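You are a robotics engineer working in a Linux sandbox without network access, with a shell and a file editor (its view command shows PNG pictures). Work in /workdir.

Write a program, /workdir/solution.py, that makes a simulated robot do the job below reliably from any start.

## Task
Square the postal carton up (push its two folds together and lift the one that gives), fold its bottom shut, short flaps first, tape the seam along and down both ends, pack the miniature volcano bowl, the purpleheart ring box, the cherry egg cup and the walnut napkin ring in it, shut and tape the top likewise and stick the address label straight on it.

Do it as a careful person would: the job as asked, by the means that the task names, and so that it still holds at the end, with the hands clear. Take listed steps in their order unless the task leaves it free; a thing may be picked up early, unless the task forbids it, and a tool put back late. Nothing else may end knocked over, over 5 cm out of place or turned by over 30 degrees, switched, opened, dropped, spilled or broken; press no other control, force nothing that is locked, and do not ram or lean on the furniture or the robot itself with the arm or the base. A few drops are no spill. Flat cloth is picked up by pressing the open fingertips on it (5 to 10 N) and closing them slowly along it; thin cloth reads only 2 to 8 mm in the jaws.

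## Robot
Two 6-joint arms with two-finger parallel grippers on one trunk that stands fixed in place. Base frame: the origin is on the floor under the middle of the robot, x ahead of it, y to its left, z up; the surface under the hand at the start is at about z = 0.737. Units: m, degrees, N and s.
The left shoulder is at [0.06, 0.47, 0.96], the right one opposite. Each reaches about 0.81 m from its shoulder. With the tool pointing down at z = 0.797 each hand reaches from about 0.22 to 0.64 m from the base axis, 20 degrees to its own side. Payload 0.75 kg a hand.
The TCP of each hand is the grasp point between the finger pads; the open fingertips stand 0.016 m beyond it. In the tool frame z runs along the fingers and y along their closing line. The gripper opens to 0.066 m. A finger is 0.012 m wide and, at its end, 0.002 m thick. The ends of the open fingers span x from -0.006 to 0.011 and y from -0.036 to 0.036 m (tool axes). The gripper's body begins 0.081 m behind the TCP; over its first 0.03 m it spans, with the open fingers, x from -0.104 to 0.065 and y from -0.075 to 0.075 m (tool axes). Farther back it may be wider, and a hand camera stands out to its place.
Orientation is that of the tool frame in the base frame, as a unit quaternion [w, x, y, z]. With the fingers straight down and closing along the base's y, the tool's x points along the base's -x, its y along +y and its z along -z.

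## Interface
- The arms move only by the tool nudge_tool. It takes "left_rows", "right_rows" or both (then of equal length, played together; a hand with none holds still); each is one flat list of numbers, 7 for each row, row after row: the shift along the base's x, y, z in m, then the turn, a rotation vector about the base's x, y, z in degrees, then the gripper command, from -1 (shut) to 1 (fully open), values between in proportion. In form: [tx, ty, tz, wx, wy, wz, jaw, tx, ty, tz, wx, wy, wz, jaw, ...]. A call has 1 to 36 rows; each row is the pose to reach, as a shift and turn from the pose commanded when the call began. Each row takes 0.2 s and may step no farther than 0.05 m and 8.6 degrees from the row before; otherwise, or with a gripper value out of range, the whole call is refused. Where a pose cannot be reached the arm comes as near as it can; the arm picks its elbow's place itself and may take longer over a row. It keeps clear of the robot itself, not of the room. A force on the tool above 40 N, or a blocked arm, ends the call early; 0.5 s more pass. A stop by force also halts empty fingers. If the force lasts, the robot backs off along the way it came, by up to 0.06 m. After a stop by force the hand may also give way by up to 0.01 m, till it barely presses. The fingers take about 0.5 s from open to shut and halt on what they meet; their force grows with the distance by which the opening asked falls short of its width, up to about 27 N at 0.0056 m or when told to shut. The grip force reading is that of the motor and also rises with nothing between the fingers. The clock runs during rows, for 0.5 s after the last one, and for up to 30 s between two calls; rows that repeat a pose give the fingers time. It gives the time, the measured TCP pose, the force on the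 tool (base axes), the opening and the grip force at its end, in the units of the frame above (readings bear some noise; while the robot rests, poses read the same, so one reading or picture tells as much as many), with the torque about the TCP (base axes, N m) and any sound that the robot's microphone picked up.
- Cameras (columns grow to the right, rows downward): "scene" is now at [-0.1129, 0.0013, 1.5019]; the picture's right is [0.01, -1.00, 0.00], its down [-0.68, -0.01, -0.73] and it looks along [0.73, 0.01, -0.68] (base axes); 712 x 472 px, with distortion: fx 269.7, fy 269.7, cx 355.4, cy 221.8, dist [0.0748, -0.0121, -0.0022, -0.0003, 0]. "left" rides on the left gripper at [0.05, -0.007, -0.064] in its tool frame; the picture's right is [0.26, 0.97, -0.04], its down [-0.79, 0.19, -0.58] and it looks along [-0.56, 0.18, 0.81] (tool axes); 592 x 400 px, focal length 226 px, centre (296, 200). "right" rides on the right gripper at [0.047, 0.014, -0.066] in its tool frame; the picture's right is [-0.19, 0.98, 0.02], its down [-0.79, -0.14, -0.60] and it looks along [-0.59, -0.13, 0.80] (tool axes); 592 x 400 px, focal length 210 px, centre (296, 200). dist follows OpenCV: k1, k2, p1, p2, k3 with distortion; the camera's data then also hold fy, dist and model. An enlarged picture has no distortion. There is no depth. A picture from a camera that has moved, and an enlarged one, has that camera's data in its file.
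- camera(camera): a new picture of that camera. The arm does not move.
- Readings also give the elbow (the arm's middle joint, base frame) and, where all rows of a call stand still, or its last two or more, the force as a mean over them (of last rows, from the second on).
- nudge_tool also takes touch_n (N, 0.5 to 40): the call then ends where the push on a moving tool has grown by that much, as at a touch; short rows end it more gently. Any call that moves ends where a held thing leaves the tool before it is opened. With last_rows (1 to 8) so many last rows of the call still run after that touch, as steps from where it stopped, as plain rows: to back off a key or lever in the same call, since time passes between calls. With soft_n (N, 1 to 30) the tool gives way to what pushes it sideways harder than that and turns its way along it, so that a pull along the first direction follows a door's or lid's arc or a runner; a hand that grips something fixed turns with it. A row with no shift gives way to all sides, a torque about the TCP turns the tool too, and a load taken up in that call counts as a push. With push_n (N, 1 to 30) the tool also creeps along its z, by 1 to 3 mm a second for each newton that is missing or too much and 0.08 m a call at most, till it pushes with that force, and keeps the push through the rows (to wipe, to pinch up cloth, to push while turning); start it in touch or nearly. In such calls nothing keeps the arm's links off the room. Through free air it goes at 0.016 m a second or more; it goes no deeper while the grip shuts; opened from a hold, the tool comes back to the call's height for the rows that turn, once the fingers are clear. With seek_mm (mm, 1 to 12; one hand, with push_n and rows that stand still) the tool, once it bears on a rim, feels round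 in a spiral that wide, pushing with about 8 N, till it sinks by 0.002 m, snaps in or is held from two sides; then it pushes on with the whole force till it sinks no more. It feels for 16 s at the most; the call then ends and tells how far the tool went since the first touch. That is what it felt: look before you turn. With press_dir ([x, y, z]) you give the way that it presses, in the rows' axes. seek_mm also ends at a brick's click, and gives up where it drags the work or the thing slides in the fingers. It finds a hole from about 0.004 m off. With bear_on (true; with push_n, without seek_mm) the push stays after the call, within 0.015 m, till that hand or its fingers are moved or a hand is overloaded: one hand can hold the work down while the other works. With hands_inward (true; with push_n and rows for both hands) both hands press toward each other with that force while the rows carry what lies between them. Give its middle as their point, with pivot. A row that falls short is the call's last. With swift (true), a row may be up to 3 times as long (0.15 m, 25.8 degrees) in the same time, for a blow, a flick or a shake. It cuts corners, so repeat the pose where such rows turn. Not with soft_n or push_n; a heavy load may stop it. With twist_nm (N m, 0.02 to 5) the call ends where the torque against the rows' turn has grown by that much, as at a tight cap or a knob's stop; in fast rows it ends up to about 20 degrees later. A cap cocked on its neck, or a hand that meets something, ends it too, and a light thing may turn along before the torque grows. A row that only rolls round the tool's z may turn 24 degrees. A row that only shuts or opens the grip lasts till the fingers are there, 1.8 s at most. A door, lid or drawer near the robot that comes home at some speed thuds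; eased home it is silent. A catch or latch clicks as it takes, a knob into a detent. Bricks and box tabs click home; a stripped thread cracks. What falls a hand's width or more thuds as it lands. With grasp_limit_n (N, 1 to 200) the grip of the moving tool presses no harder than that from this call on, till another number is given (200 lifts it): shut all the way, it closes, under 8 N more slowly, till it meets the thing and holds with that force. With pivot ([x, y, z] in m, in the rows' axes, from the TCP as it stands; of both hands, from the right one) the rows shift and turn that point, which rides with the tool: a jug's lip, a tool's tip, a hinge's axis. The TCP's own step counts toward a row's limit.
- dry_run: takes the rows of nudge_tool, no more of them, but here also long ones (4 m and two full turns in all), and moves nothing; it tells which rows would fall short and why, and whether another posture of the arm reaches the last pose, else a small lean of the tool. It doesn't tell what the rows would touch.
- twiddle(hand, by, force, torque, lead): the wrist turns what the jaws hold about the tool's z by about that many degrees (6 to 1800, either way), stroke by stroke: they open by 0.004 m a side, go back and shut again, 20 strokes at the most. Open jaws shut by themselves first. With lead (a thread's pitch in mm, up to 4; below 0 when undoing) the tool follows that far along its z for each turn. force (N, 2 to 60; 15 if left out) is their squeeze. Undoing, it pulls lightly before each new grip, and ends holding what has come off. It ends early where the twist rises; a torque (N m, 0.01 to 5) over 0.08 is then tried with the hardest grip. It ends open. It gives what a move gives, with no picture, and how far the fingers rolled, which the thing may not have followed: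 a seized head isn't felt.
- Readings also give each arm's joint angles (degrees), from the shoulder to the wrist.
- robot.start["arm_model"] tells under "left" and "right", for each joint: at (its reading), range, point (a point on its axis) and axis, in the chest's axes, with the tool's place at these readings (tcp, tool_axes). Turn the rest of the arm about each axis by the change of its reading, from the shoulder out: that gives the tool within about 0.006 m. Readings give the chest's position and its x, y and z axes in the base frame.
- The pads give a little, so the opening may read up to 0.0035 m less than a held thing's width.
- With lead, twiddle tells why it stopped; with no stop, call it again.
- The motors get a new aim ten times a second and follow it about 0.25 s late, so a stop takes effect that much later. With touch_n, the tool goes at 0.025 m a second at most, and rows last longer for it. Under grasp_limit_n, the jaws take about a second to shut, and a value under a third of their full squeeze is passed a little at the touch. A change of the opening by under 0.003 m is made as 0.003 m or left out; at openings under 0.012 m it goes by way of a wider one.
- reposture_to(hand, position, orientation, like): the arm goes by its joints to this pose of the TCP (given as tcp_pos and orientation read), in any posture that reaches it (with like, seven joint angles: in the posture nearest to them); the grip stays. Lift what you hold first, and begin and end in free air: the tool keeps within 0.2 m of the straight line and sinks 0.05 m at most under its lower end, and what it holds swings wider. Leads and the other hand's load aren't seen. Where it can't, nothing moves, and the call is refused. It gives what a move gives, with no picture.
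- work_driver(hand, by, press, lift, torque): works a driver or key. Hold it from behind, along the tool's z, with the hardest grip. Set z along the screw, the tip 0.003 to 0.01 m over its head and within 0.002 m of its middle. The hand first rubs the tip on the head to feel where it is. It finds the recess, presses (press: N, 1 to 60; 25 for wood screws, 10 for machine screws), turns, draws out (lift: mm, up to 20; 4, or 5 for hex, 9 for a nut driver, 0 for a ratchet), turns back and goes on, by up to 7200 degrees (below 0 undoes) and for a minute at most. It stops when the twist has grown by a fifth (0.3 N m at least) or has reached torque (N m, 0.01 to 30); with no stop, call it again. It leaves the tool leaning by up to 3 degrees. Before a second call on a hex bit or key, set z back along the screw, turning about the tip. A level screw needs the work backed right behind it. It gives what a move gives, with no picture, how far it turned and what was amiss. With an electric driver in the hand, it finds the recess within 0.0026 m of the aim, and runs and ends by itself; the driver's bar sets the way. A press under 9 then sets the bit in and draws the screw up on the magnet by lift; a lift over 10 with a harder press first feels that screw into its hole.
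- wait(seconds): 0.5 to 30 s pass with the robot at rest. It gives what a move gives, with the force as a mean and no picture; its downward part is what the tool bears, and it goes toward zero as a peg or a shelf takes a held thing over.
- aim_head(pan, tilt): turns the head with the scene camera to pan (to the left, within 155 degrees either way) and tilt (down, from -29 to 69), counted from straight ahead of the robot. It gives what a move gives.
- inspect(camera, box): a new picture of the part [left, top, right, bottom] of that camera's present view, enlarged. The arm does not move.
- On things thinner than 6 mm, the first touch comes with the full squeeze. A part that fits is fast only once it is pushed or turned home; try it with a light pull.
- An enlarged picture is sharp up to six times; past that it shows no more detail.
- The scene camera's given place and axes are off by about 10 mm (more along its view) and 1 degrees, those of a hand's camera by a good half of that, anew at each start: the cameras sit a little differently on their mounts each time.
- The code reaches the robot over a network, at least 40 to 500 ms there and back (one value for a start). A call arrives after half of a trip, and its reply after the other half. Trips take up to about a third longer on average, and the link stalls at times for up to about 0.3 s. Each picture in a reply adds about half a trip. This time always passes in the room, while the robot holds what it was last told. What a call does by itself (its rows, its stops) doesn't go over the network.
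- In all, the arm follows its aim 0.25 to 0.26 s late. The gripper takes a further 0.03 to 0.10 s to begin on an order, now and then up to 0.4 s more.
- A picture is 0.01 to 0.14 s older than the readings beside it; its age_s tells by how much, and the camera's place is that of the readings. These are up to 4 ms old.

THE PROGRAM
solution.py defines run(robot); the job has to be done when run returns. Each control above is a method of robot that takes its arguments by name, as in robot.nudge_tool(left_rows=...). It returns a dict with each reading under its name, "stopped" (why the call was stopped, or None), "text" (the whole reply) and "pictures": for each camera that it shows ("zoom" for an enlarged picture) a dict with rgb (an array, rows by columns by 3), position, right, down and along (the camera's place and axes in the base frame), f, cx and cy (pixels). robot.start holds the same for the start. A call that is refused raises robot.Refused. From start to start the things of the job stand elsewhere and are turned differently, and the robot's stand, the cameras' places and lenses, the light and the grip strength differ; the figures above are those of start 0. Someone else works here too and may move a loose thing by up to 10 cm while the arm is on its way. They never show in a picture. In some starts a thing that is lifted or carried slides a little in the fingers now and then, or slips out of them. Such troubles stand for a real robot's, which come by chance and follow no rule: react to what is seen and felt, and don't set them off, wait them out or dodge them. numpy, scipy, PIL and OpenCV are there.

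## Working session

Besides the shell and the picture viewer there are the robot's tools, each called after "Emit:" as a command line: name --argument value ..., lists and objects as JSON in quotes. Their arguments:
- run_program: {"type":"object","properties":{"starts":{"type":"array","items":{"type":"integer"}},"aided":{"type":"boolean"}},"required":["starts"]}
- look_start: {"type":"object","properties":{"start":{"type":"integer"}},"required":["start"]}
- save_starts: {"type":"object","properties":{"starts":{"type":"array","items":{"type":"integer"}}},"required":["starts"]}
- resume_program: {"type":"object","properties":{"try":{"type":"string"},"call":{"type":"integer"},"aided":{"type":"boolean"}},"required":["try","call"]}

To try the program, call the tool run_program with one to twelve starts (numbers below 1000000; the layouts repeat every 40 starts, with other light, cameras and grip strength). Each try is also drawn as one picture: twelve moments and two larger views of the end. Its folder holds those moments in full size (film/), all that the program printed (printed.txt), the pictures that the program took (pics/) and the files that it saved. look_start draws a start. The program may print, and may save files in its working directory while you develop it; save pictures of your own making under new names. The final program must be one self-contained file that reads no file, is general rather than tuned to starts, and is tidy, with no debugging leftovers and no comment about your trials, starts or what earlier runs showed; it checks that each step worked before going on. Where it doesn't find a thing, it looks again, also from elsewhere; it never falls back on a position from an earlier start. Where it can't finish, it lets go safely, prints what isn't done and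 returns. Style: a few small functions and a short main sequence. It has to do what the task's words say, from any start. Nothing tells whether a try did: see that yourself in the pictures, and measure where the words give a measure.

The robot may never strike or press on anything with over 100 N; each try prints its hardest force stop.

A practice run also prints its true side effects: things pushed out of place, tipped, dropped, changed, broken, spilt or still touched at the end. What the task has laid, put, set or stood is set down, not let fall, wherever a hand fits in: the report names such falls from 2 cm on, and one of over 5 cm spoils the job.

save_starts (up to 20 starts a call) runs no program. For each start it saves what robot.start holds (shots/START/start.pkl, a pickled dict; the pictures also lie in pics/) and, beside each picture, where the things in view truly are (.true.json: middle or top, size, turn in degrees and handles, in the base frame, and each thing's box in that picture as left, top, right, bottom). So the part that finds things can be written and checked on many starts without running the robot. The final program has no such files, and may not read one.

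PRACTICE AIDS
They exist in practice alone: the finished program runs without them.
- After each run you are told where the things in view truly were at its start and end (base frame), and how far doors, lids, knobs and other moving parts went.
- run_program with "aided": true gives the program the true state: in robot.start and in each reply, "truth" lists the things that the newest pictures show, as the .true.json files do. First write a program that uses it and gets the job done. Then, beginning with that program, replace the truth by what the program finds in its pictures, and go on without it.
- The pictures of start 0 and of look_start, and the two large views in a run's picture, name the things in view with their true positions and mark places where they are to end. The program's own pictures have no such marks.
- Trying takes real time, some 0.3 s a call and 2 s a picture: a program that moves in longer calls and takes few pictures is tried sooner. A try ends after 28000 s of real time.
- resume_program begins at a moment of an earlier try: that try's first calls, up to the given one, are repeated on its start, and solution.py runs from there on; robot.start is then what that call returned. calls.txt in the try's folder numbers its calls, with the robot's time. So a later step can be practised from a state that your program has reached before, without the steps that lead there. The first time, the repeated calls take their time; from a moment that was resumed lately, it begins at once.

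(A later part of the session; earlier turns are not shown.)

```bash
cd /workdir && cat src/b_plan.py src/c_vision.py
```

```text
Solid = namedtuple("Solid", "centre along half round top")
PLATFORM = Solid(np.zeros(3), X, (0.165, 0.7), 0.0, 0.835)
TABLE = Solid(np.zeros(3), X, (2, 2), 0.0, 0.75)
TABLE_BACK = Solid(np.array([0.89, 0, 0]), X, (0.2, 1), 0.0, 1.01)
FINGER = np.array([(x * s, y, z, r) for s in (1, -1) for x, y, z, r in (
    (4, 1, 14, 2), (7, 4, 0, 4.5), (9, 7, -15, 7.5), (11, 12, -35, 12), (13, 12, -58, 13))]) / 1000
BODY = np.array([(0, y, z, 18) for y in range(-60, 61, 30) for z in (-89, -118)] + [
    (0, 0, -150, 35), (0, 0, -195, 38), (-42, 0, -125, 18), (-88, 0, -120, 26), (52, 0, -78, 12)]) / 1000


def heading(degrees):
    return turn(Z, degrees) @ X


def bearing(v):
    return np.degrees(np.arctan2(v[1], v[0]))


def slope(u, degrees):
    """The direction that rises from a level one by so many degrees."""
    return np.cos(np.radians(degrees)) * u + np.sin(np.radians(degrees)) * Z


def axes(along):
    """Level axes: along, to its left, and up."""
    return np.array([[along[0], -along[1], 0], [along[1], along[0], 0], [0, 0, 1]])


def balls(pose):
    """The hand as a set of balls: their centres and radii."""
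    finger = FINGER + [0, (pose.jaw + 1) * 0.0165, 0, 0]
    both = np.vstack([finger, finger * [1, -1, 1, 1], BODY])
    return pose.p + both[:, :3] @ pose.R.T, both[:, 3]


def distance(points, solid):
    """How far points are from an upright block with rounded corners."""
    d = np.abs((points - solid.centre) @ axes(solid.along))[..., :2] - solid.half
    side = norm(np.maximum(d, 0), axis=-1) + np.minimum(d.max(-1), 0) - solid.round
    over = points[..., 2] - solid.top
    return np.hypot(np.maximum(side, 0), np.maximum(over, 0)) + np.minimum(np.maximum(side, over), 0)


def clearance(pose, solids):
    centres, radii = balls(pose)
    return min((distance(centres, solid) - radii).min() for solid in [PLATFORM, *solids])


def ease(arm, poses, solids=()):
    """Above 0 if the arm reaches these poses and touches nothing; 1 with room to spare."""
    worst = 1.0
    for pose in poses:
        q = joints(arm.side, pose.p, pose.R)
        if margin(q) < 0:
            return -9.0
        worst = min(worst, margin(q) / 10, (q[5] - 15) / 12, (165 - abs(q[4])) / 15, clearance(pose, solids) / 0.015)
    return worst


def shifted(pose, by):
    return pose._replace(p=pose.p + by)


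def above(pose, height=0.08):
    return shifted(pose, height * Z)._replace(push=NO_PUSH)


def moved(pose, R, about, to):
    """A pose that rides on a thing which turns about a point and takes that point to another."""
    return pose._replace(p=to + R @ (pose.p - about), R=R @ pose.R, push=R @ pose.push)


def finger_at(point, R, side, push=NO_PUSH, gap=0.066):
    """The pose that puts the tip of one open finger, that toward a side, at a point."""
    return tip_at(point - gap / 2 * R[:, 1] * np.sign(R[:, 1] @ side), R, gap / 0.033 - 1, push)


def gap(a, b):
    """The level gap from the outline of one block to another block."""
    edge = np.linspace(-1, 1, 13)
    outline = np.array([(*p, 0) for t in edge for s in (-1, 1) for p in ((t, s), (s, t))]) * [*a.half, 0]
    return distance(a.centre + outline @ axes(a.along).T, b._replace(top=9)).min() - a.round


def bounds(parts, yaw):
    """The upright block around some parts."""
    points = corners(parts) @ turn(Z, yaw)
    low, high = points.min(0), points.max(0)
    half = (high - low)[:2] / 2
    radius = half.min() if parts[0].shape[1] > 4 else 0.0
    return Solid(turn(Z, yaw) @ (*low[:2] + half, low[2]), heading(yaw), half - radius, radius, high[2])


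def free_way(arm, pose, solids):
    """The rows that take an arm to a pose by its joints, with the shoulder raised as far as the room asks."""
    q, jaw, solids = joints(arm.side, pose.p, pose.R), arm.goal.jaw if pose.jaw is None else pose.jaw, [TABLE, *solids]
    if margin(q) < 0:
        raise Failed(f"a place is out of the {arm.side} arm's reach")

    def leg(a, b):
        poses = [Pose(*tool_pose(arm.side, angles)) for angles in np.linspace(a, b, 9)]
        count = max(strides(*pair, 0.04 / 8, 7.5 / 8) for pair in zip(poses, poses[1:]))
        return [Pose(*tool_pose(arm.side, angles), jaw) for angles in np.linspace(a, b, count + 1)[1:]]
    ends, ways = [(end.p, clearance(end, solids)) for end in (arm.goal, pose._replace(jaw=jaw))], []
    for lifts in sorted(product((0, 7, 15, 25), repeat=2), key=sum):
        stops = [arm.q, *(np.array([arm.q, q]) - np.outer(lifts, np.eye(7)[1])), q]
        way = [row for a, b in zip(stops, stops[1:]) if norm(a - b) > 0 for row in leg(a, b)] or [pose._replace(jaw=jaw)]
        lack = max(min(0.035, *(room + 0.15 * norm(row.p - p) for p, room in ends)) - clearance(row, solids) for row in way)
        if lack < 0.004:
            return way
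        ways.append((lack + sum(lifts) / 5000, way))
    log('  !! tight swing', arm.side, round(1000 * min(w[0] for w in ways)))  # dbg
    return min(ways, key=lambda way: way[0])[1]


def feel_down(arm, depth=0.02):
    """Lower a hand bit by bit until it bears on something; gives how far it went."""
    before, start = arm.force[2], arm.goal.p[2]
    while arm.force[2] < max(before, 0) + 5 and arm.goal.p[2] > start - depth:
        arm.move(shifted(arm.goal, -0.0025 * Z))
    return start - arm.goal.p[2]


class View:
    """A camera, set right by a shift and a turn. Pixels are complex numbers: column + 1j * row."""

    def __init__(self, picture, error):
        self.f, self.middle, self.size = picture["f"], picture["cx"] + 1j * picture["cy"], np.array(picture["rgb"].shape[1::-1])
        self.given = picture["position"], np.column_stack([picture[k] for k in ("right", "down", "along")])
        self.correct(error)

    def correct(self, error):
        self.error, self.eye, self.axes = error, self.given[0] + error[:3], Rot.from_rotvec(error[3:]).as_matrix() @ self.given[1]
        return self

    def pixel(self, points):
        d = (points - self.eye) @ self.axes
        return self.middle + self.f * (d[..., 0] + 1j * d[..., 1]) / np.maximum(d[..., 2], 0.01)


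class Shot(View):
    """A picture with its tones (brightness, redness, yellowness) and the doubled directions of its edges."""

    def __init__(self, picture, error):
        super().__init__(picture, error)
        self.rgb = picture["rgb"]  # dbg
        light = np.log(cv2.GaussianBlur(np.float32(picture["rgb"]), (0, 0), 1) + 8)
        self.tone = light @ np.float32([[1 / 3, 1, 0.5], [1 / 3, -1, 0.5], [1 / 3, 0, -1]])
        edges = (cv2.Sobel(self.tone, -1, 1, 0) + 1j * cv2.Sobel(self.tone, -1, 0, 1)) ** 2
        edges = (edges / (np.median(np.abs(edges), (0, 1)) + 1e-6)).sum(-1)
        self.edges = np.float32(np.dstack([edges.real, edges.imag]) / (np.abs(edges) + 30)[..., None])

    def keep_white(self):
        """Keep only the edges around what is whitest."""
        white = cv2.morphologyEx(self.tone[..., 0] - self.tone[..., 2], cv2.MORPH_CLOSE, np.ones((15, 15)))
        self.edges *= cv2.morphologyEx(np.uint8(white > np.percentile(white, 98) - 0.3), cv2.MORPH_GRADIENT, np.ones((9, 9)))[..., None]

    def blank(self, parts):
        """Drop the edges that belong to a known thing."""
        pixels = self.pixel(corners(parts))
        hull = cv2.convexHull(np.int32(np.c_[pixels.real, pixels.imag].round()))
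        cv2.polylines(cv2.fillConvexPoly(self.edges, hull, 0), [hull], True, 0, 4)

    def matcher(self, parts, blur, hiders=()):
        """A function that tells, for sets of these parts' corners, how well their outline lies on the picture's edges."""
        a, b, t = outline(parts, self, max(3, 1.5 * blur), hiders)
        field = cv2.GaussianBlur(self.edges, (0, 0), blur)

        def match(points):
            pixels = np.complex64(self.pixel(points))
            d = pixels[:, b] - pixels[:, a] + np.float32(1e-6)
            return -(sample(field, pixels[:, a] + t * d).view(np.complex64)[..., 0] * d.conj() / d).real.mean(-1)
        return match if len(t) else lambda points: np.zeros(len(points))

    def match(self, parts, blur=1, hiders=()):
        return self.matcher(parts, blur, hiders)(corners(parts)[None])[0]


def sample(image, pixels):
    return cv2.remap(image, np.float32(pixels.real), np.float32(pixels.imag), cv2.INTER_LINEAR)


def block(centre, edges):
    """A part is a convex body between two rings of corners. This one has three edge vectors."""
    return centre + np.array([[(-1, -1, s), (1, -1, s), (1, 1, s), (-1, 1, s)] for s in (-1, 1)]) @ np.array(edges) / 2


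def turned(*profiles, at=(0, 0, 0)):
    """Round upright parts, each from the radius and height of its lower and its upper rim."""
    ring = np.array([heading(a) for a in range(0, 360, 15)])
    return [at + np.array([r0 * ring + h0 * Z, r1 * ring + h1 * Z]) for r0, h0, r1, h1 in profiles]


def corners(parts):
    return np.concatenate(parts, None).reshape(-1, 3)


def hidden(points, eye, part):
    planes = ConvexHull(part.reshape(-1, 3)).equations
    near, far = (p @ planes[:, :3].T + planes[:, 3] + 1e-4 for p in (eye, points))
    t = near / (near - far + 1e-12)
    return np.where(near > far, t, 0).max(-1) < np.minimum(np.where(near < far, t, 1).min(-1), 1)


def outline(parts, view, spacing, hiders):
    """Points on the visible edges of parts, each as the numbers of two corners and its share of the way between them."""
    points, lines, first = corners(parts), [], 0
    for low, high in parts:
        k = np.arange(len(low))
        facing = (np.cross(np.roll(low, -1, 0) - low, high - low) * (view.eye - low)).sum(-1) > 0
        sides, rim = k[(facing != np.roll(facing, 1)) | (len(k) == 4)], np.c_[k, np.roll(k, -1)]
        lines.append(first + np.vstack([rim, rim + len(k), np.c_[sides, sides + len(k)]]))
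        first += 2 * len(k)
    lines = np.vstack(lines)
    ends = np.r_[0, np.cumsum(np.abs(np.diff(view.pixel(points)[lines])))]
    t, line = np.modf(np.interp(np.arange(0.5, ends[-1], spacing), ends, range(len(ends))))
    a, b = lines[line.astype(int)].T
    points = points[a] + t[:, None] * (points[b] - points[a])
    seen = ~np.any([hidden(points, view.eye, part) for part in (*parts, *hiders)], 0)
    return a[seen], b[seen], np.float32(t[seen])


def fit(shot, model, guess, spread, blurs=(8, 4, 2, 1), hiders=()):
    """The best match of a model with a picture, and the model's numbers for it, about so far from a guess."""
    best, scatter, random = np.array(guess, float), 0, np.random.default_rng(0)
    for blur in blurs:
        parts = model(*best)
        match, points = shot.matcher(parts, blur, hiders), corners(parts)
        slopes = np.array([corners(model(*best + step)) - points for step in np.diag(spread) / 20]) * 20
        mean, scatter = np.zeros(len(best)), scatter + np.eye(len(best)) * (blur / blurs[0]) ** 2
        for _ in range(4):
            trials = random.multivariate_normal(mean, scatter, 100 * len(best))
            doubt = 0.002 / blur * ((trials + (best - guess) / spread) ** 2).sum(1)
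            elite = trials[np.argsort(doubt - match(points + np.tensordot(trials, slopes, 1)))[:6 * len(best)]]
            mean, scatter = elite.mean(0), 1.5 * np.cov(elite.T)
        best += mean * spread
    return shot.match(model(*best), 1, hiders), best


def best_of(scored):
    return max(scored, key=lambda pair: pair[0])


def search(shot, thing, area, turns):
    """The best match of a thing anywhere in an area, turned by up to so many degrees either way, and the thing there."""
    size = norm(corners(thing.shape(*thing.place[3:]))[:, :2], axis=1).max()
    grain, found = 0.002 + size / 70, []
    tiles = np.ceil(np.ptp(area, axis=1) / (0.12 + 1.3 * size)).astype(int)
    tile, blur, stride = np.ptp(area, axis=1) / tiles, grain * shot.f / norm(shot.eye - (*np.mean(area, 1), thing.table)), 200 * grain / size
    shifts = np.array(list(product(*(np.arange(-side / 2, side / 2, 1.4 * grain) for side in tile), [0])))
    for i, j, yaw in product(*map(range, tiles), np.arange(-turns, turns + 1, stride)):
        place = np.r_[np.min(area, 1) + tile * (i + 0.5, j + 0.5), thing.place[2] + yaw, thing.place[3:]]
        parts = thing.model(*place)
        matches = shot.matcher(parts, blur)(corners(parts) + shifts[:, None])
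        place[:2] += shifts[matches.argmax(), :2]
        found.append((matches.max(), *place))
    spread = (grain, grain, stride / 2, *thing.spread[3:])
    match, place = best_of(fit(shot, thing.model, guess[1:], spread, (blur, (blur + 1) / 2, 1)) for guess in sorted(found)[-5:])
    return match, thing._replace(place=place)
```

```bash
cd /workdir && cat src/d_things.py
```

```text
LONG, SHORT, WALL, FLAP, BOARD = 0.21, 0.15, 0.101, 0.075, 0.004
LYING, UPRIGHT, ON_END = np.eye(3), turn(X, 90), turn(Y, 90) @ turn(X, 90)
LABEL, FEEDER = np.array([0.114, 0.076, 0.0003]), 0.075
CUP, RING, CASE, BOWL = ITEMS = "egg cup", "napkin ring", "ring box", "volcano bowl"
Kind = namedtuple("Kind", "area turns parts_mm")
KINDS = {
    "carton": Kind(((0.24, 0.62), (-0.38, 0.02)), 90, None),
    "tape gun": Kind(((0.3, 0.64), (-0.64, -0.22)), 90, [
        *turned((54, 5, 54, 53), (37, 52, 37, 53.2), (14, 53, 14, 58), at=(37, 9, 0)), *turned((12, 5, 12, 55), at=(140, -50, 0)),
        block((107, -11.7, 29), [(46, -87.5, 0), (0.3, 0, 0), (0, 0, 48)]), block((-89, -17, 29), np.diag((128, 20, 27)))]),
    "label feeder": Kind(((0.42, 0.68), (-0.12, 0.36)), 70, [
        block(1000 * FEEDER * Z, np.diag(1000 * LABEL)), block((31, 0, 36), np.diag((108, 119, 72)))]),
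    "screw rack": Kind(((0.32, 0.6), (0.1, 0.5)), 90, [
        block((0, 0, 14), np.diag((240, 60, 28))), block((100, 0, 102), np.diag((14, 70, 14)))]),
    CUP: Kind(((0.22, 0.68), (-0.2, 0.4)), 0, turned((19, 0, 19, 1.5), (19.5, 22, 23, 40.5), (20.5, 39, 20.5, 40.7))),
    RING: Kind(((0.22, 0.68), (-0.2, 0.4)), 0, turned((23, 0, 24.5, 8.5), (24, 24, 23.5, 31), (17, 30, 17, 31.2))),
    CASE: Kind(((0.22, 0.68), (-0.2, 0.4)), 0, turned((22.5, 0, 22.5, 28.5), (6, 37, 6, 37.5))),
    BOWL: Kind(((0.22, 0.68), (-0.2, 0.4)), 90, [turned((12, 0, 21, 12))[0] * (1.3, 1, 1), *turned((13, 12.2, 4.5, 21))])}


def rigid_shape(name, size=1.0):
    return [part * size / 1000 for part in KINDS[name].parts_mm]


def carton_shape(stance, base, angle, *flaps):
    """Each wall with its two flaps. The carton's own axes run along its front wall, toward the flaps that move, and to the back."""
    end, parts = slope(X, angle), []
    for k, (along, middle) in enumerate(((X, -SHORT * end), (end, LONG * X), (-X, SHORT * end), (-end, -LONG * X))):
        out = np.cross(Y, along)
        middle, (length, height) = (middle + BOARD * out) / 2, (SHORT, WALL - 2 * BOARD) if k % 2 else (LONG, WALL)
        parts.append(block(middle, (length * along, height * Y, BOARD * out)))
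        for side, fold in ((Y, np.radians(flaps[k])), (-Y, np.radians(base))):
            flap = side * np.cos(fold) - out * np.sin(fold)
            parts.append(block(middle + (height * side + FLAP * flap) / 2, ((length - 0.006) * along, FLAP * flap, BOARD * np.cross(along, flap))))
    parts = np.array(parts) @ stance.T
    return parts - parts[..., 2].min() * Z


def placed(parts, pose):
    return [part @ pose.R.T + pose.p for part in parts]


class Thing(namedtuple("Thing", "shape table place spread")):
    """Something on the table. Its place is x, y, yaw and the numbers of its shape; each is unsure by its spread."""

    def model(self, x, y, yaw, *own):
        return placed(self.shape(*own), Pose((x, y, self.table), turn(Z, yaw)))

    parts = property(lambda self: self.model(*self.place))
    solid = property(lambda self: bounds(self.parts, self.place[2]))
    pose = property(lambda self: Pose(np.array([*self.place[:2], self.table]), turn(Z, self.place[2])))


class Carton(namedtuple("Carton", "centre yaw angle stance flaps base", defaults=(2, LYING, (0, 0, 0, 0), 0))):
    """The angle is that of its walls. Upright, its flaps are the left, far, right and near one; base is the fold of those below."""
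    axes = property(lambda self: turn(Z, self.yaw) @ self.stance)
    upright = property(lambda self: self.stance[2, 1] > 0.5)
    seam = property(lambda self: heading(self.yaw))
    left = property(lambda self: heading(self.yaw + 90))
    rim = property(lambda self: self.centre + (WALL / 2 - 0.003) * Z)
    lid = property(lambda self: self.centre + (WALL + BOARD) / 2 * Z)


PARK = Pose(np.array([0.3, 0.45, 1.03]), DOWN), Pose(np.array([0.4, -0.45, 1.12]), DOWN)


class Worker(Rig):
    """The robot with what it has seen."""

    def __init__(self, robot):
        super().__init__(robot)
        self.table, self.things, self.matches, self.carton, self.hoped, self.attempt = 0.74, {}, {}, None, [], 0
        self.call("aim_head", pan=-10, tilt=52)
        self.head = self.view("scene")

    def view(self, camera):
        return View(self.call("camera", camera=camera)["pictures"][camera], np.zeros(6))

    def look(self, points, border, camera="scene"):
        """An enlarged picture of some points, with a border in metres."""
        view = self.head if camera == "scene" else self.view(camera)
        pixels = view.pixel(np.reshape(points, (-1, 1, 3)) + border * np.vstack([view.axes.T, -view.axes.T]))
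        box = np.clip([(pixels.real.min(), pixels.imag.min()), (pixels.real.max(), pixels.imag.max())], 0, view.size - 1)
        return Shot(self.call("inspect", camera=camera, box=[int(v) for v in box.flat])["pictures"]["zoom"], view.error)

    def look_for(self, name, points, border, camera="scene"):
        shot = self.look(points, border, camera)
        for other in self.things.keys() - {name} if name in ITEMS else ():
            shot.blank(self.things[other].parts)
        return shot

    def look_closely(self, name, guesses):
        shot = self.look_for(name, np.vstack([corners(guess.parts) for guess in guesses]), 0.07 if name in ITEMS else 0.04)
        match, place, guess = best_of((*fit(shot, guess.model, guess.place, guess.spread), guess) for guess in guesses)
        if name == "carton" and guess.spread[-1] > 1:
            for k in range(4, 8):
                place[k] = max((place[k], *range(-20, 111, 10)), key=lambda fold: shot.match(
                    guess.model(*place[:k], fold, *place[k + 1:]), 3) - abs(fold - place[k]) / 20000)
            match, place = fit(shot, guess.model, place, np.divide(guess.spread, 2), (4, 2, 1))
        return match, guess._replace(place=place)

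    def see(self, name, guesses=None):
        """Look at a thing where it should be; failing that, search for it with the head and then with a hand's camera."""
        guesses, (area, turns, _) = guesses or [self.things[name]], KINDS[name]
        known, best = guesses if name in self.matches else [], self.matches.get(name, 0)
        match, thing = self.look_closely(name, known) if known else (0, None)
        if match <= 0.72 * best:
            log('  search', name, f'{match:.2f} {best:.2f}')  # dbg
            side, ground, best = "left" if sum(area[1]) > 0 else "right", list(product(*area, [self.table])), 0
            for camera in ("scene", side):
                self.swing(*PARK)
                if camera == side:
                    self.swing(**{side: Pose(np.array([0.28, 0.2 * SIDE[side], 1.1]), DOWN)})
                shot = self.look_for(name, ground, 0.04 if name in ITEMS else 0.13, camera)
                self.swing(*PARK)
                match, thing = self.look_closely(name, [*known, best_of(search(shot, guess, area, turns) for guess in guesses)[1]])
                if match > (0.17 if name == "carton" else 0.28):
                    break
            else:
                raise Failed(f"the {name} was not found")
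        seen(self, name, thing, match)  # dbg
        self.things[name], self.matches[name] = thing, max(match, best)
        return thing

    def approach(self, name, left=None, right=None):
        """Take the hands near a thing and see that it is still there."""
        before = corners(self.things[name].parts)
        self.swing(left, right)
        shifts = corners(self.see(name).parts) - before
        if norm(shifts.mean(0)) > 0.007 or name not in ITEMS and np.abs(shifts).max() > 0.015:
            raise Failed(f"the {name} was moved")
        self.swing(left, right)

    def solids(self, *without):
        """The things seen on the table, and its crowded back and left end, as blocks."""
        found = [TABLE_BACK]
        for name, thing in self.things.items():
            if name not in without:
                found += [thing.solid] if name in (*ITEMS, "carton") else [bounds([part], thing.place[2]) for part in thing.parts]
            if name == "screw rack":
                found.append(Solid(thing.pose.p + 0.17 * thing.pose.R[:, 1], thing.pose.R[:, 0], (0.2, 0.12), 0.0, self.table + 0.07))
        return found


def lying(fold, yaw, angle=2):
    """The carton lying on its front wall, with its left fold at a point of the table."""
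    return Carton(fold + (LONG * heading(yaw) + SHORT * slope(heading(yaw), angle)) / 2 + BOARD * Z, yaw, angle)


def left_fold(carton):
    return carton.centre - lying(np.zeros(3), carton.yaw, carton.angle).centre


def as_carton(thing):
    (stance, base), (yaw, angle, *flaps) = thing.shape.args, thing.place[2:]
    return Carton(corners(thing.parts[::3]).mean(0), yaw, max(angle, 1), stance, flaps, base)


def as_thing(carton, table):
    return Thing(partial(carton_shape, carton.stance, carton.base), table, (*carton.centre[:2], carton.yaw, carton.angle, *carton.flaps),
                 (0.012, 0.012, 5, min(5, carton.angle / 3), *4 * [6 if carton.upright else 0.01]))


def see_carton(g, *cartons):
    """Look which of these states the carton is in, and just how."""
    g.swing(*PARK)
    g.carton = as_carton(g.see("carton", [as_thing(carton, g.table) for carton in cartons]))
    return g.carton


def sight_fingertips(g, arm, point):
    """Show the shut fingers at a point: the picture, where their tips are in it, and where they are read to be."""
    pose = tip_at(np.array(point), tool_axes(slope(-SIDE[arm.side] * Y, -50), -Z), SHUT)
    arm.swing(above(pose))
    before = g.look(point, 0.06)
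    arm.move(pose, free=True)
    shot = g.look(point, 0.06)
    change = shot.tone - before.tone
    changed = cv2.morphologyEx(np.uint8(norm(change - np.median(change, (0, 1)), axis=-1) > 0.25), cv2.MORPH_OPEN, np.ones((5, 5)))
    rows, columns = np.nonzero(changed)
    pixels = columns + 1j * rows
    ahead = (pixels / (shot.pixel(arm.tip) - shot.pixel(arm.p))).real
    return shot, pixels[ahead > ahead.max() - 0.2].mean(), arm.tip - 0.001 * arm.R[:, 2]


def calibrate(g):
    """Set the head's camera right by the fingertips of both hands."""
    sights = []
    for arm, points in ((g.left, ((0.3, 0.18, 0.9), (0.42, 0, 0.88), (0.3, -0.03, 0.87), (0.27, 0, 0.98))),
                        (g.right, ((0.32, -0.33, 0.87), (0.42, -0.18, 0.87), (0.3, -0.05, 0.87), (0.27, -0.15, 0.98)))):
        g.swing(*PARK)
        sights += [sight_fingertips(g, arm, point) for point in points]

    def misses(error):
        d = np.array([(shot.correct(error).pixel(tip) - pixel) / shot.f for shot, pixel, tip in sights])
        return np.r_[d.real / 0.003, d.imag / 0.003, error / 0.02]
    g.head.correct(least_squares(misses, np.zeros(6), loss="soft_l1", x_scale=0.01).x)
    log('calib', fmt(g.head.error * 1000), '|', fmt(misses(g.head.error)[:16] * 2.3))  # dbg


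def survey(g):
    """Find the table's height by a touch on the flat carton, and then every thing."""
    calibrate(g)
    flat = see_carton(g, Carton(np.zeros(3), -90), Carton(np.zeros(3), 90))
    touch = tip_at(flat.centre + 0.03 * Z, tool_axes(slope(heading(40), -80), -X), SHUT)
    g.right.swing(above(touch, 0.04))
    g.right.move(touch, free=True)
    feel_down(g.right, 0.05)
    g.table = g.right.tip[2] - 0.0132
    g.right.move(above(touch, 0.04))
    g.swing(*(pose._replace(jaw=OPEN) for pose in PARK))
    see_carton(g, flat)
    for name in list(KINDS)[1:]:
        own = (1,) if name in ITEMS else ()
        g.see(name, [Thing(partial(rigid_shape, name), g.table, (0, 0, 0, *own), (0.005, 0.005, 5, *np.multiply(own, 0.04)))])
    g.gun_home = g.things["tape gun"].pose
```

```bash
cd /workdir && cat src/e_items.py src/f_carton.py
```

```text
SLOTS = {BOWL: (-0.038, 1), CASE: (-0.028, -1), CUP: (0.028, 1), RING: (0.036, -1)}
PACKING_LEAN, PACKING_YAW = -20, 65


def grips(item, lean):
    """Poses in which the open fingers stand on either side of an item."""
    yaws = range(0, 360, 15) if item.half[0] < 0.002 else (-15, 0, 15, 165, 180, 195)
    point = item.centre + (item.top - item.centre[2] - 0.008) * 0.42 * Z
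    return [tip_at(point, turn(Z, bearing(item.along) + yaw) @ turn(Y, lean) @ DOWN, OPEN) for yaw in yaws]


def check_grip(arm, name, width):
    if arm.gap < width:
        raise Failed(f"the {name} is not in the hand")


def pick(g, arm, name, grip, height):
    g.approach(name, **{arm.side: above(grip, height)})
    arm.move(above(grip, 0.045), free=True)
    arm.move(grip, grip._replace(jaw=SHUT), step=0.012, hold=3, grasp_limit_n=15)
    note(g, 'grip', name)  # dbg
    check_grip(arm, name, 0.025)
    arm.move(above(arm.goal, height), step=0.018)
    check_grip(arm, name, 0.025)


def put(arm, name, pose, height):
    """Set an item down, open the fingers just clear of it and go up."""
    arm.swing(above(pose, height)._replace(jaw=SHUT))
    arm.move(above(pose, 0.4 * height)._replace(jaw=SHUT), step=0.02, free=True)
    arm.move(pose._replace(jaw=SHUT), step=0.01)
    note(arm.rig, 'put', name)  # dbg
    check_grip(arm, name, 0.025)
    arm.move(pose._replace(jaw=min(OPEN, (arm.gap + 0.012) / 0.033 - 1)), hold=3, grasp_limit_n=200)
    arm.move(above(arm.goal, height), step=0.018)


def free_spots(g, solids):
    """Spots on the table, each with a mark that is 0 if it looks bare and has room around it, and less otherwise."""
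    spots = np.array(list(product(np.arange(0.3, 0.51, 0.02), np.arange(-0.04, 0.31, 0.02), [g.table])))
    shot, disc = g.look(spots, 0.05), np.array([r * heading(a) for r in (0.015, 0.03) for a in range(0, 360, 15)])
    edges = sample(norm(cv2.GaussianBlur(shot.edges, (0, 0), 4), axis=-1), shot.pixel(spots[:, None] + disc)).max(1)
    room = np.min([distance(spots, solid._replace(top=9)) for solid in solids], 0)
    return zip(np.minimum(0, (room - 0.045) / 0.02) + np.minimum(0, 0.15 - edges) * 3, spots)


def shift_item(g, name, worth):
    """Take an item to the free spot that is worth most, turned as the right hand needs it for packing."""
    thing, solids = g.things[name], g.solids(name)
    item = thing.solid
    spots = sorted((mark + worth(item._replace(centre=spot)), *spot) for mark, spot in free_spots(g, solids) if mark > -1.5)[-5:]

    def room(arm, pose):
        return min(ease(arm, [pose, above(pose)], solids), 0.7) - pose.R[2, 2] / 2

    def ways(arm, lean):
        first, grip = best_of((room(arm, grip), grip) for grip in grips(item, lean))
        for (mark, *spot), yaw in product(spots, range(-120, 121, 20)):
            place, askew = moved(grip, turn(Z, yaw), item.centre, np.array(spot)), abs(item.along @ heading(PACKING_YAW + 90 - yaw))
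            yield first + room(arm, place) + mark - abs(yaw) / 1500 - 80 * item.half[0] * askew, (arm, grip, place, spot, yaw)
    arm, grip, place, spot, yaw = best_of(way for arm in g.arms for lean in range(-60, 61, 15) for way in ways(arm, lean))[1]
    log('  shift', name, arm.side, fmt(item.centre * 1000), '->', fmt(np.array(spot) * 1000), yaw, fmt([s[0] * 100 for s in spots]), 'ease', fmt([100 * ease(arm, [p, above(p)], solids) for p in (grip, place)]), f'{grip.R[2, 2]:.2f}')  # dbg
    pick(g, arm, name, grip, 0.08)
    put(arm, name, place, 0.08)
    g.things[name] = thing._replace(place=(*spot[:2], thing.place[2] + yaw, *thing.place[3:]))
    g.swing(*PARK)
    g.see(name)


def packing_grip(g, item, solids):
    """How easily the right hand takes an item, leaning as it must in the box, and its grip for that."""
    def mark(pose):
        easy = min(ease(g.right, [pose, above(pose), above(pose, 0.205)], solids), 0.8)
        return easy - abs(joints("right", pose.p, pose.R)[6]) / 1000 if easy > 0 else easy
    return best_of((mark(pose), pose) for pose in grips(item, PACKING_LEAN))


def box_walls(box):
    """The walls and the flaps of the upright box, as blocks."""
    sides = zip((box.left, box.seam, -box.left, -box.seam), box.flaps, 2 * ((SHORT, LONG), (LONG, SHORT)))
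    points = [(box.lid + (span + BOARD) / 2 * out + r * slope(out, 90 + fold), out, length)
              for out, fold, (span, length) in sides for r in np.linspace(0, FLAP, 4)]
    return [Solid(point, out, (0, length / 2), BOARD / 2, point[2] + BOARD) for point, out, length in points]


def put_in(g, name, grip):
    """Lower an item to its own place on the floor of the box."""
    box, walls, (along, row) = g.carton, box_walls(g.carton), SLOTS[name]
    spot = np.array([*box.centre[:2], g.table]) + axes(box.seam) @ (along, 0.031 * row, 2 * BOARD + 0.002)
    places = [moved(grip, turn(Z, box.yaw + 90 * row + yaw) @ turn(Y, PACKING_LEAN) @ DOWN @ grip.R.T, g.things[name].solid.centre, spot)
              for yaw in range(-30, 31, 3)]
    place = max(places, key=lambda pose: min(margin(joints("right", pose.p, pose.R)) / 500,
                                             *(clearance(above(pose, z), walls) for z in (0, 0.03, 0.06))))
    log('  in', name, round(1000 * clearance(place, walls)), round(margin(joints("right", place.p, place.R))))  # dbg
    pick(g, g.right, name, grip, 0.205)
    put(g.right, name, place, 0.195)
    del g.things[name]


def unpacked(g):
    return [name for name in ITEMS if name in g.things]


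def pack_one(g):
    """Pack an item that the right hand can take; if there is none, bring one within its reach."""
    items = {name: g.see(name).solid for name in unpacked(g)}
    options = {name: packing_grip(g, item, g.solids(name)) for name, item in items.items()}
    name = max(items, key=lambda name: options[name][0])
    log('  pack', name, fmt([100 * o[0] for o in options.values()]))  # dbg
    if options[name][0] > 0.2 - 0.1 * g.attempt:
        return put_in(g, name, options[name][1])
    name = min(items, key=lambda name: norm(items[name].centre[:2] - (0.3, 0.12)))
    solids = g.solids(name)
    shift_item(g, name, lambda item: packing_grip(g, item._replace(along=heading(PACKING_YAW), half=(0.003, 0)), solids)[0] - item.centre[0])


BENCH, SEAM = np.array([0.40, -0.125, 0]), -18


def bench_place(g):
    """Where the carton stands for folding, taping and packing, as a block."""
    places = [Solid(BENCH + [x, y, g.table], heading(SEAM), (LONG / 2 + BOARD, SHORT / 2 + BOARD), 0.0, g.table + WALL + FLAP)
              for x in (0, -0.01, -0.02) for y in np.arange(-0.04, 0.05, 0.01)]
    fixed = g.solids("carton", *ITEMS)
    return max(places, key=lambda place: 2 * min(0.035, *(gap(place, solid) for solid in fixed)) - norm((place.centre - BENCH)[:2]))


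def footprint(flat):
    return Solid(flat.centre, flat.seam, ((LONG + SHORT) / 2, WALL / 2 + FLAP), 0.0, flat.centre[2] + 0.007)


def slide_way(flat, to, count=6):
    """The flat carton on its way to another place; it shifts early and turns late."""
    return [flat._replace(centre=flat.centre + t * (2 - t) * (to.centre - flat.centre), yaw=flat.yaw + t * t * (to.yaw - flat.yaw))
            for t in np.linspace(0, 1, count)]


def on_top(flat, left, force=0.0, up=0.0):
    """Fingertips on top of the flat carton, toward its two folds."""
    top = flat.centre + (0.007 + up) * Z
    return (tip_at(top - 0.14 * flat.seam, tool_axes(left, -Z), -0.4, -force * Z),
            tip_at(top + 0.06 * flat.seam, tool_axes(-Z, heading(-150)), -0.4, -force * Z))


def slide(g, flat, to):
    """Press on the flat carton with both hands and slide it to another place."""
    way = slide_way(flat, to, 9)
    left = max((slope(heading(yaw), -pitch) for pitch in (75, 60, 45) for yaw in (-100, -85, -30, -15)),
               key=lambda left: ease(g.left, [on_top(t, left)[0] for t in way]))
    g.approach("carton", *on_top(flat, left, up=0.08))
    g.move(on_top(flat, left, up=0.02), free=True)
    g.move(*(on_top(t, left, 5, -0.003) for t in way), step=0.008)
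    g.move(on_top(to, left), on_top(to, left, up=0.08))


def on_folds(carton, angle, force=0.0, out=0.0, up=(0, 0), tilt=11):
    """The corner of one left finger in the left fold, the flanks of the right fingers on the right fold.

    That finger stands on the table, so its tilt sets its corner to the crease's height. From square on,
    the right hand bears down so that the table alone holds the carton."""
    u, v, left = carton.seam, carton.left, left_fold(carton)
    right = left + LONG * u + SHORT * slope(u, angle)
    t = np.interp(angle, (15, 70), (0, 1))
    R = turn(Z, 55 * max(0, 1 - 1.7 * t)) @ turn(v, (tilt - 44) * t * t - tilt) @ turn(u, -32 * (1 - t * t)) @ tool_axes(-Z, -u)
    return (finger_at(left - (0.008 + out) * u + (0.002 + 0.003 * t + up[0]) * Z, R, v, force * (0.5 - 0.4 * t) * u),
            tip_at(right + (0.008 + 0.012 * t + out) * u + (up[1] - 0.004 + 0.003 * t) * Z, turn(v, -26 * t) @ tool_axes(-Z, u), 0.3,
                   -force * slope(u, np.interp(angle, (0, 80, 92, 110), (0, 32, 72, 85)))))


def strength(point):
    """How hard the right arm can push sideways at a point before it counts as blocked."""
    return min(27, 0.052 * STIFFNESS[0] / norm(point[:2] - (0.06, -0.47)) ** 2)


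def push_folds(g, carton, tilt):
    """Push the folds together and lift the right one, which gives, so far over that the walls spring back to square."""
    def go(*steps):
        g.move(*(on_folds(carton, max(angle, carton.angle), force, out, up, tilt) for angle, force, out in steps), step=0.008, swing=5)

    def go_right(*steps):
        g.right.move(*(on_folds(carton, angle, force, 0, up)[1] for angle, force in steps), step=0.006)
    g.approach("carton", *on_folds(carton, carton.angle, 0, 0.008, (0.08, 0.08), tilt))
    g.hoped = [lying(left_fold(carton), carton.yaw, angle) for angle in (20, 45, 70, 88)]
    g.move(*(on_folds(carton, carton.angle, 0, 0.008, (z, z), tilt) for z in (0.02, 0.008)), free=True)
    up, flat = (0.008 - feel_down(g.left), 0), carton.angle < 6
    if flat:
        feel_down(g.right)
        up = up[0], g.right.p[2] + 0.003 - on_folds(carton, carton.angle)[1].p[2]
    go((0, 0, 0.008), (0, 8, 0))
    span = norm(g.left.tip - g.right.tip)
    for force in (13, 18, 21, 23, 25, 27) if flat else (14,):
        go((8, force, 0))
        if norm(g.right.sent.p - g.right.p) > 0.053 or norm(g.right.force) > 23:
            break
    note(g, f'up {fmt(np.array(up) * 1000)} force {force} span {span:.3f}')  # dbg
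    go((12, force - 2, 0), (17, 18, 0), (24, 13, 0), (40, 7, 0))
    note(g, f'span {norm(g.left.tip - g.right.tip):.3f}')  # dbg
    if norm(g.left.tip - g.right.tip) > span + 0.012:
        go((20, 6, 0), (0, 4, 0), (0, 0, 0.005))
        raise Failed("the carton did not open")
    go((55, 5, 0), (70, 4, 0), (80, 4, 0), (92, 10, 0))
    note(g, 'square')  # dbg
    g.left.move(above(shifted(g.left.goal, -0.01 * carton.seam), 0.06), above(shifted(g.left.goal, -0.15 * carton.seam), 0.16))
    go_right(*((angle, 9) for angle in np.linspace(100, 142, 5)))
    g.call("wait", seconds=10)
    note(g, 'over')  # dbg
    go_right((125, 5), (110, 3), (100, 0))
    g.right.move(above(shifted(g.right.goal, 0.04 * carton.seam)), step=0.015)


def leaning_room(flat, solid):
    """How far a block is from the left wall when that leans out past square."""
    reach = min(0.125, 1.35 * (solid.top - flat.centre[2] + 0.012))
    return gap(solid, footprint(flat._replace(centre=flat.centre - reach * flat.seam))) - 0.008


def hinders(item, flat, to, bench):
    """Whether an item is in the way of sliding the carton to a place, squaring it there and standing it on the bench."""
    return (gap(item, bench) < 0.03 or (item.centre - bench.centre) @ heading(SEAM + 90) < 0.125 or leaning_room(to, item) < 0
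            or min(clearance(on_folds(to, angle, out=0.015)[0], [item]) for angle in (2, 45, 90)) < 0.008
            or to is not flat and min(gap(item, footprint(t)) for t in slide_way(flat, to)[1:]) < 0.008)


def squaring_place(g, flat, bench):
    """The place for squaring that the hands reach well and that asks for the least moving about."""
    fixed, items = g.solids("carton", *ITEMS), [g.things[name].solid for name in ITEMS]

    def mark(to):
        hands = [on_folds(to, 2, out=0.008), on_folds(to, 45), on_folds(to, 90), (on_folds(to, 90)[0], on_folds(to, 142)[1])]
        room = min(ease(arm, poses, fixed) for arm, poses in zip(g.arms, zip(*hands)))
        if room < 0:
            return room - 9
        gaps = [min(gap(footprint(t), solid) for solid in [PLATFORM, *fixed]) for t in slide_way(flat, to)]
        return (min(room, 0.6) + 50 * min(0, min(gaps) - min(gaps[0], 0.015), *(leaning_room(to, solid) for solid in fixed))
                + strength(hands[0][1].p) / 20 - 0.15 * sum(hinders(item, flat, to, bench) for item in items) - 0.15 * (to is not flat)
                - norm(to.centre - flat.centre) - abs(to.yaw - flat.yaw) / 200)
    return max([flat] + [flat._replace(centre=np.array([x, y, flat.centre[2]]), yaw=yaw) for x in np.arange(0.36, 0.45, 0.02)
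                         for y in np.arange(-0.26, -0.05, 0.02) for yaw in (flat.yaw, -90, -75, -60)], key=mark)


def make_room(g, flat, to, bench):
    for name in ITEMS:
        item = g.things[name].solid
        if hinders(item, flat, to, bench):
            shift_item(g, name, lambda there: -norm(there.centre - item.centre)
                       - 2 * hinders(there._replace(centre=there.centre - 0.005 * Y, half=(0, 0), round=0.035), flat, to, bench))


def square_up(g):
    bench = bench_place(g)
    for _ in range(3 if g.carton.angle < 10 else 0):
        flat, to = g.carton, squaring_place(g, g.carton, bench)
        log('  place', fmt(flat.centre[:2] * 1000), round(flat.yaw), '->', fmt(to.centre[:2] * 1000), round(to.yaw), 'bench', fmt(bench.centre * 1000))  # dbg
        make_room(g, flat, to, bench)
        if to is flat:
            break
        slide(g, flat, to)
        see_carton(g, *slide_way(flat, to)[3:])
    push_folds(g, g.carton, (11, 7, 15)[g.attempt % 3])


def stand(g):
    """Take the open carton by a long bottom flap and stand it on its top flaps."""
    carton, (u, v, w) = g.carton, g.carton.axes.T
    to = Carton(bench_place(g).centre + (FLAP + WALL / 2) * Z, SEAM, 180 - carton.angle, UPRIGHT)
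    hinge = carton.centre + (SHORT * slope(u, carton.angle) + BOARD * w) / 2 - (WALL / 2 + BOARD) * v

    def way(bend, yaw):
        grip = tip_at(hinge - 0.038 * v, turn(w, yaw) @ tool_axes(v, u), SHUT)
        bent, edge = moved(grip, turn(u, -bend), hinge, hinge), hinge - FLAP * v
        around = moved(grip, turn(u, -bend), edge, edge + min(bend, 25) * 0.0006 * w)._replace(jaw=OPEN)
        last = moved(grip, to.axes @ turn(Z, 180) @ carton.axes.T, carton.centre, to.centre)
        return [shifted(around, -0.06 * around.R[:, 2]), around, bent, last]
    near, around, bent, last = way(*max(product(range(0, 41, 5), (-20, 0, 20, 40)),
                                        key=lambda c: min(ease(g.right, way(*c)), 0.8) - c[0] / 200 - c[1] / 1000))
    log('  stand ease', round(ease(g.right, [near, around, bent, last]), 2))  # dbg
    g.approach("carton", right=above(near, 0.05))
    g.hoped = [to]
    g.right.move(near, free=True)
    g.right.move(around, step=0.015)
    g.right.move(bent, step=0.015, hold=1)
    note(g, 'pinch')  # dbg
    check_grip(g.right, "flap", 0.0008)
    hanging = moved(last, turn(Z, (carton.yaw - SEAM) % 360 - 180), last.p, [*(bent.p + last.p)[:2] / 2, last.p[2] + 0.07])
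    g.right.move(above(bent, 0.04), hanging, above(last, 0.07), above(last, 0.015), step=0.02, free=True)
    note(g, 'hang')  # dbg
    g.right.move(last, last._replace(jaw=0), step=0.008, hold=2)
    g.right.move(above(g.right.goal))


def on_flap(hinge, inward, angle, radius, force):
    """A point on the outside of a flap that is folded in by an angle, and the push that folds it on."""
    along, push = slope(inward, 90 - angle), slope(inward, -angle)
    return hinge + radius * along - BOARD * push, force * push


def on_short_flaps(box, angle, radius, force=0.0, gap=0.066):
    """One finger of each hand on a short flap; the other comes down outside the end wall."""
    for s in (1, -1):
        point, push = on_flap(box.rim - s * (LONG / 2 * box.seam + 0.012 * box.left), s * box.seam, angle, radius, force)
        yield finger_at(point, tool_axes(slope(-s * box.left, -64), s * box.left), s * box.seam, push, gap)


def fold_short_flaps(g):
    """Fold both short flaps in so far that they spring back to level."""
    def go(*steps, **options):
        g.move(*(on_short_flaps(g.carton, *step) for step in steps), **options)
    g.hoped = [g.carton._replace(flaps=(g.carton.flaps[0], 92, g.carton.flaps[2], 92))]
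    g.swing(*on_short_flaps(g.carton, -15, 0.1))
    go((-25, 0.06), free=True)
    go((0, 0.055, 1), (20, 0.052, 4), (45, 0.05, 5), (70, 0.046, 5), (95, 0.042, 5), (125, 0.042, 5),
       (138, 0.044, 5, 0.052), (146, 0.045, 3, 0.036), (156, 0.046, 0, 0.024), step=0.007, hold=3)
    g.call("wait", seconds=7)
    note(g, 'short')  # dbg
    go((125, 0.044, 0), (90, 0.044), (15, 0.075), step=0.015)
    g.move(*([shifted(arm.goal, SIDE[arm.side] * out * g.carton.left + 0.035 * Z) for arm in g.arms] for out in (0.04, 0.16)))


def on_long_flaps(box, angle, radius, force=0.0):
    """Both open fingers of each hand on a long flap."""
    for inward in (-box.left, box.left):
        point, push = on_flap(box.rim - SHORT / 2 * inward + BOARD * Z - 0.025 * box.seam, inward, angle, radius, force)
        yield tip_at(point, tool_axes(slope(inward, -32), -Z), OPEN, push)


def fold_long_flaps(g):
    """Fold both long flaps in, which also squares the box and turns it to suit the hands."""
    def go(box, *steps, **options):
        g.move(*(on_long_flaps(box, *step) for step in steps), **options)
    shut = g.carton._replace(yaw=SEAM, angle=90, flaps=(53, 90, 53, 90))
    g.hoped = [shut]
    g.swing(*on_long_flaps(g.carton, -45, 0.13))
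    go(g.carton, (-50, 0.065), free=True)
    go(g.carton, (-25, 0.06), (-5, 0.06), step=0.007)
    go(shut, (0, 0.058, 3), (20, 0.058, 6), (45, 0.058, 6), (70, 0.056, 6), (90, 0.052, 7), step=0.007)
    g.call("wait", seconds=6)
    note(g, 'long')  # dbg
    go(shut, (70, 0.056), (20, 0.07), (-45, 0.13), step=0.015)


def on_walls(point, seam, roll, force=0.0, out=0.0, pitch=7):
    """The open fingers of both hands on the long walls; they grip only when nearly square to them."""
    for left in (np.cross(Z, seam), np.cross(seam, Z)):
        yield tip_at(point + (SHORT / 2 + BOARD + out) * left, tool_axes(slope(-left, -pitch), slope(-seam, 18 - roll)), 0.6, -force * left)


def tip_over(g):
    """Squeeze the box ahead of its middle and tip it onto the face that is toward the robot."""
    box, bench, seam = g.carton, bench_place(g).centre, heading(SEAM)
    if box.upright:
        half, ahead, to, g.hoped = 0.109, 0.012, bench - 0.025 * seam, [Carton(bench - 0.02 * seam, SEAM, 90, ON_END, base=90)]
    else:
        half, ahead, to, g.hoped = 0.0545, 0.032, bench - 0.02 * seam, [Carton(bench, SEAM, 90, UPRIGHT, base=90)]
    foot, height = np.array([*box.centre[:2], g.table]) + ahead * box.seam, half + ahead
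    way = [on_walls(foot + t * (to - foot) + (0.018 + slope(X, 90 * t) @ (0.13, 0, height)) * Z, heading(box.yaw + t * (SEAM - box.yaw)), 90 * t, 8)
           for t in np.linspace(0, 1, 10)]
    first, last = partial(on_walls, foot + 0.13 * Z, box.seam, 0), partial(on_walls, to + height * Z, seam, 90)
    g.swing(*on_walls(foot + 0.19 * Z, box.seam, 0, 0, 0.06, 20))
    g.move(first(0, 0.015), free=True)
    g.move(first(0), first(8), step=0.008)
    g.move(*way, last(8), last(0), step=0.012, swing=5)
    note(g, 'tipped')  # dbg
    g.move(*(on_walls(to + (height + up) * Z, seam, 90, 0, out, pitch) for up, out, pitch in ((0.005, 0.015, 10), (0.1, 0.06, 20), (0.16, 0.06, 20))))


def in_long_flaps(box, angle, radius, force=0.0):
    """One finger of each hand on the inside of a long flap."""
    for inward, pitch in ((-box.left, 55), (box.left, 75)):
        point, push = on_flap(box.rim - SHORT / 2 * inward + BOARD * Z, inward, angle, radius, 1)
        yield finger_at(point + BOARD * push, tool_axes(slope(box.seam, -pitch), -box.seam), inward, -force * push)


def spread_flaps(g):
    """Bend the long flaps outward to make room for the hand."""
    def go(*steps, **options):
        g.move(*(in_long_flaps(g.carton, *step) for step in steps), **options)
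    g.hoped = [g.carton._replace(flaps=(-20, 0, -20, 0))]
    g.swing(*in_long_flaps(g.carton, 0, 0.12))
    go((10, 0.09), (20, 0.055), free=True)
    go((0, 0.052, 1), (-20, 0.052, 5), (-48, 0.052, 5), step=0.007)
    g.call("wait", seconds=5)
    note(g, 'spread')  # dbg
    go((-30, 0.055), (0, 0.08), (0, 0.12))
```

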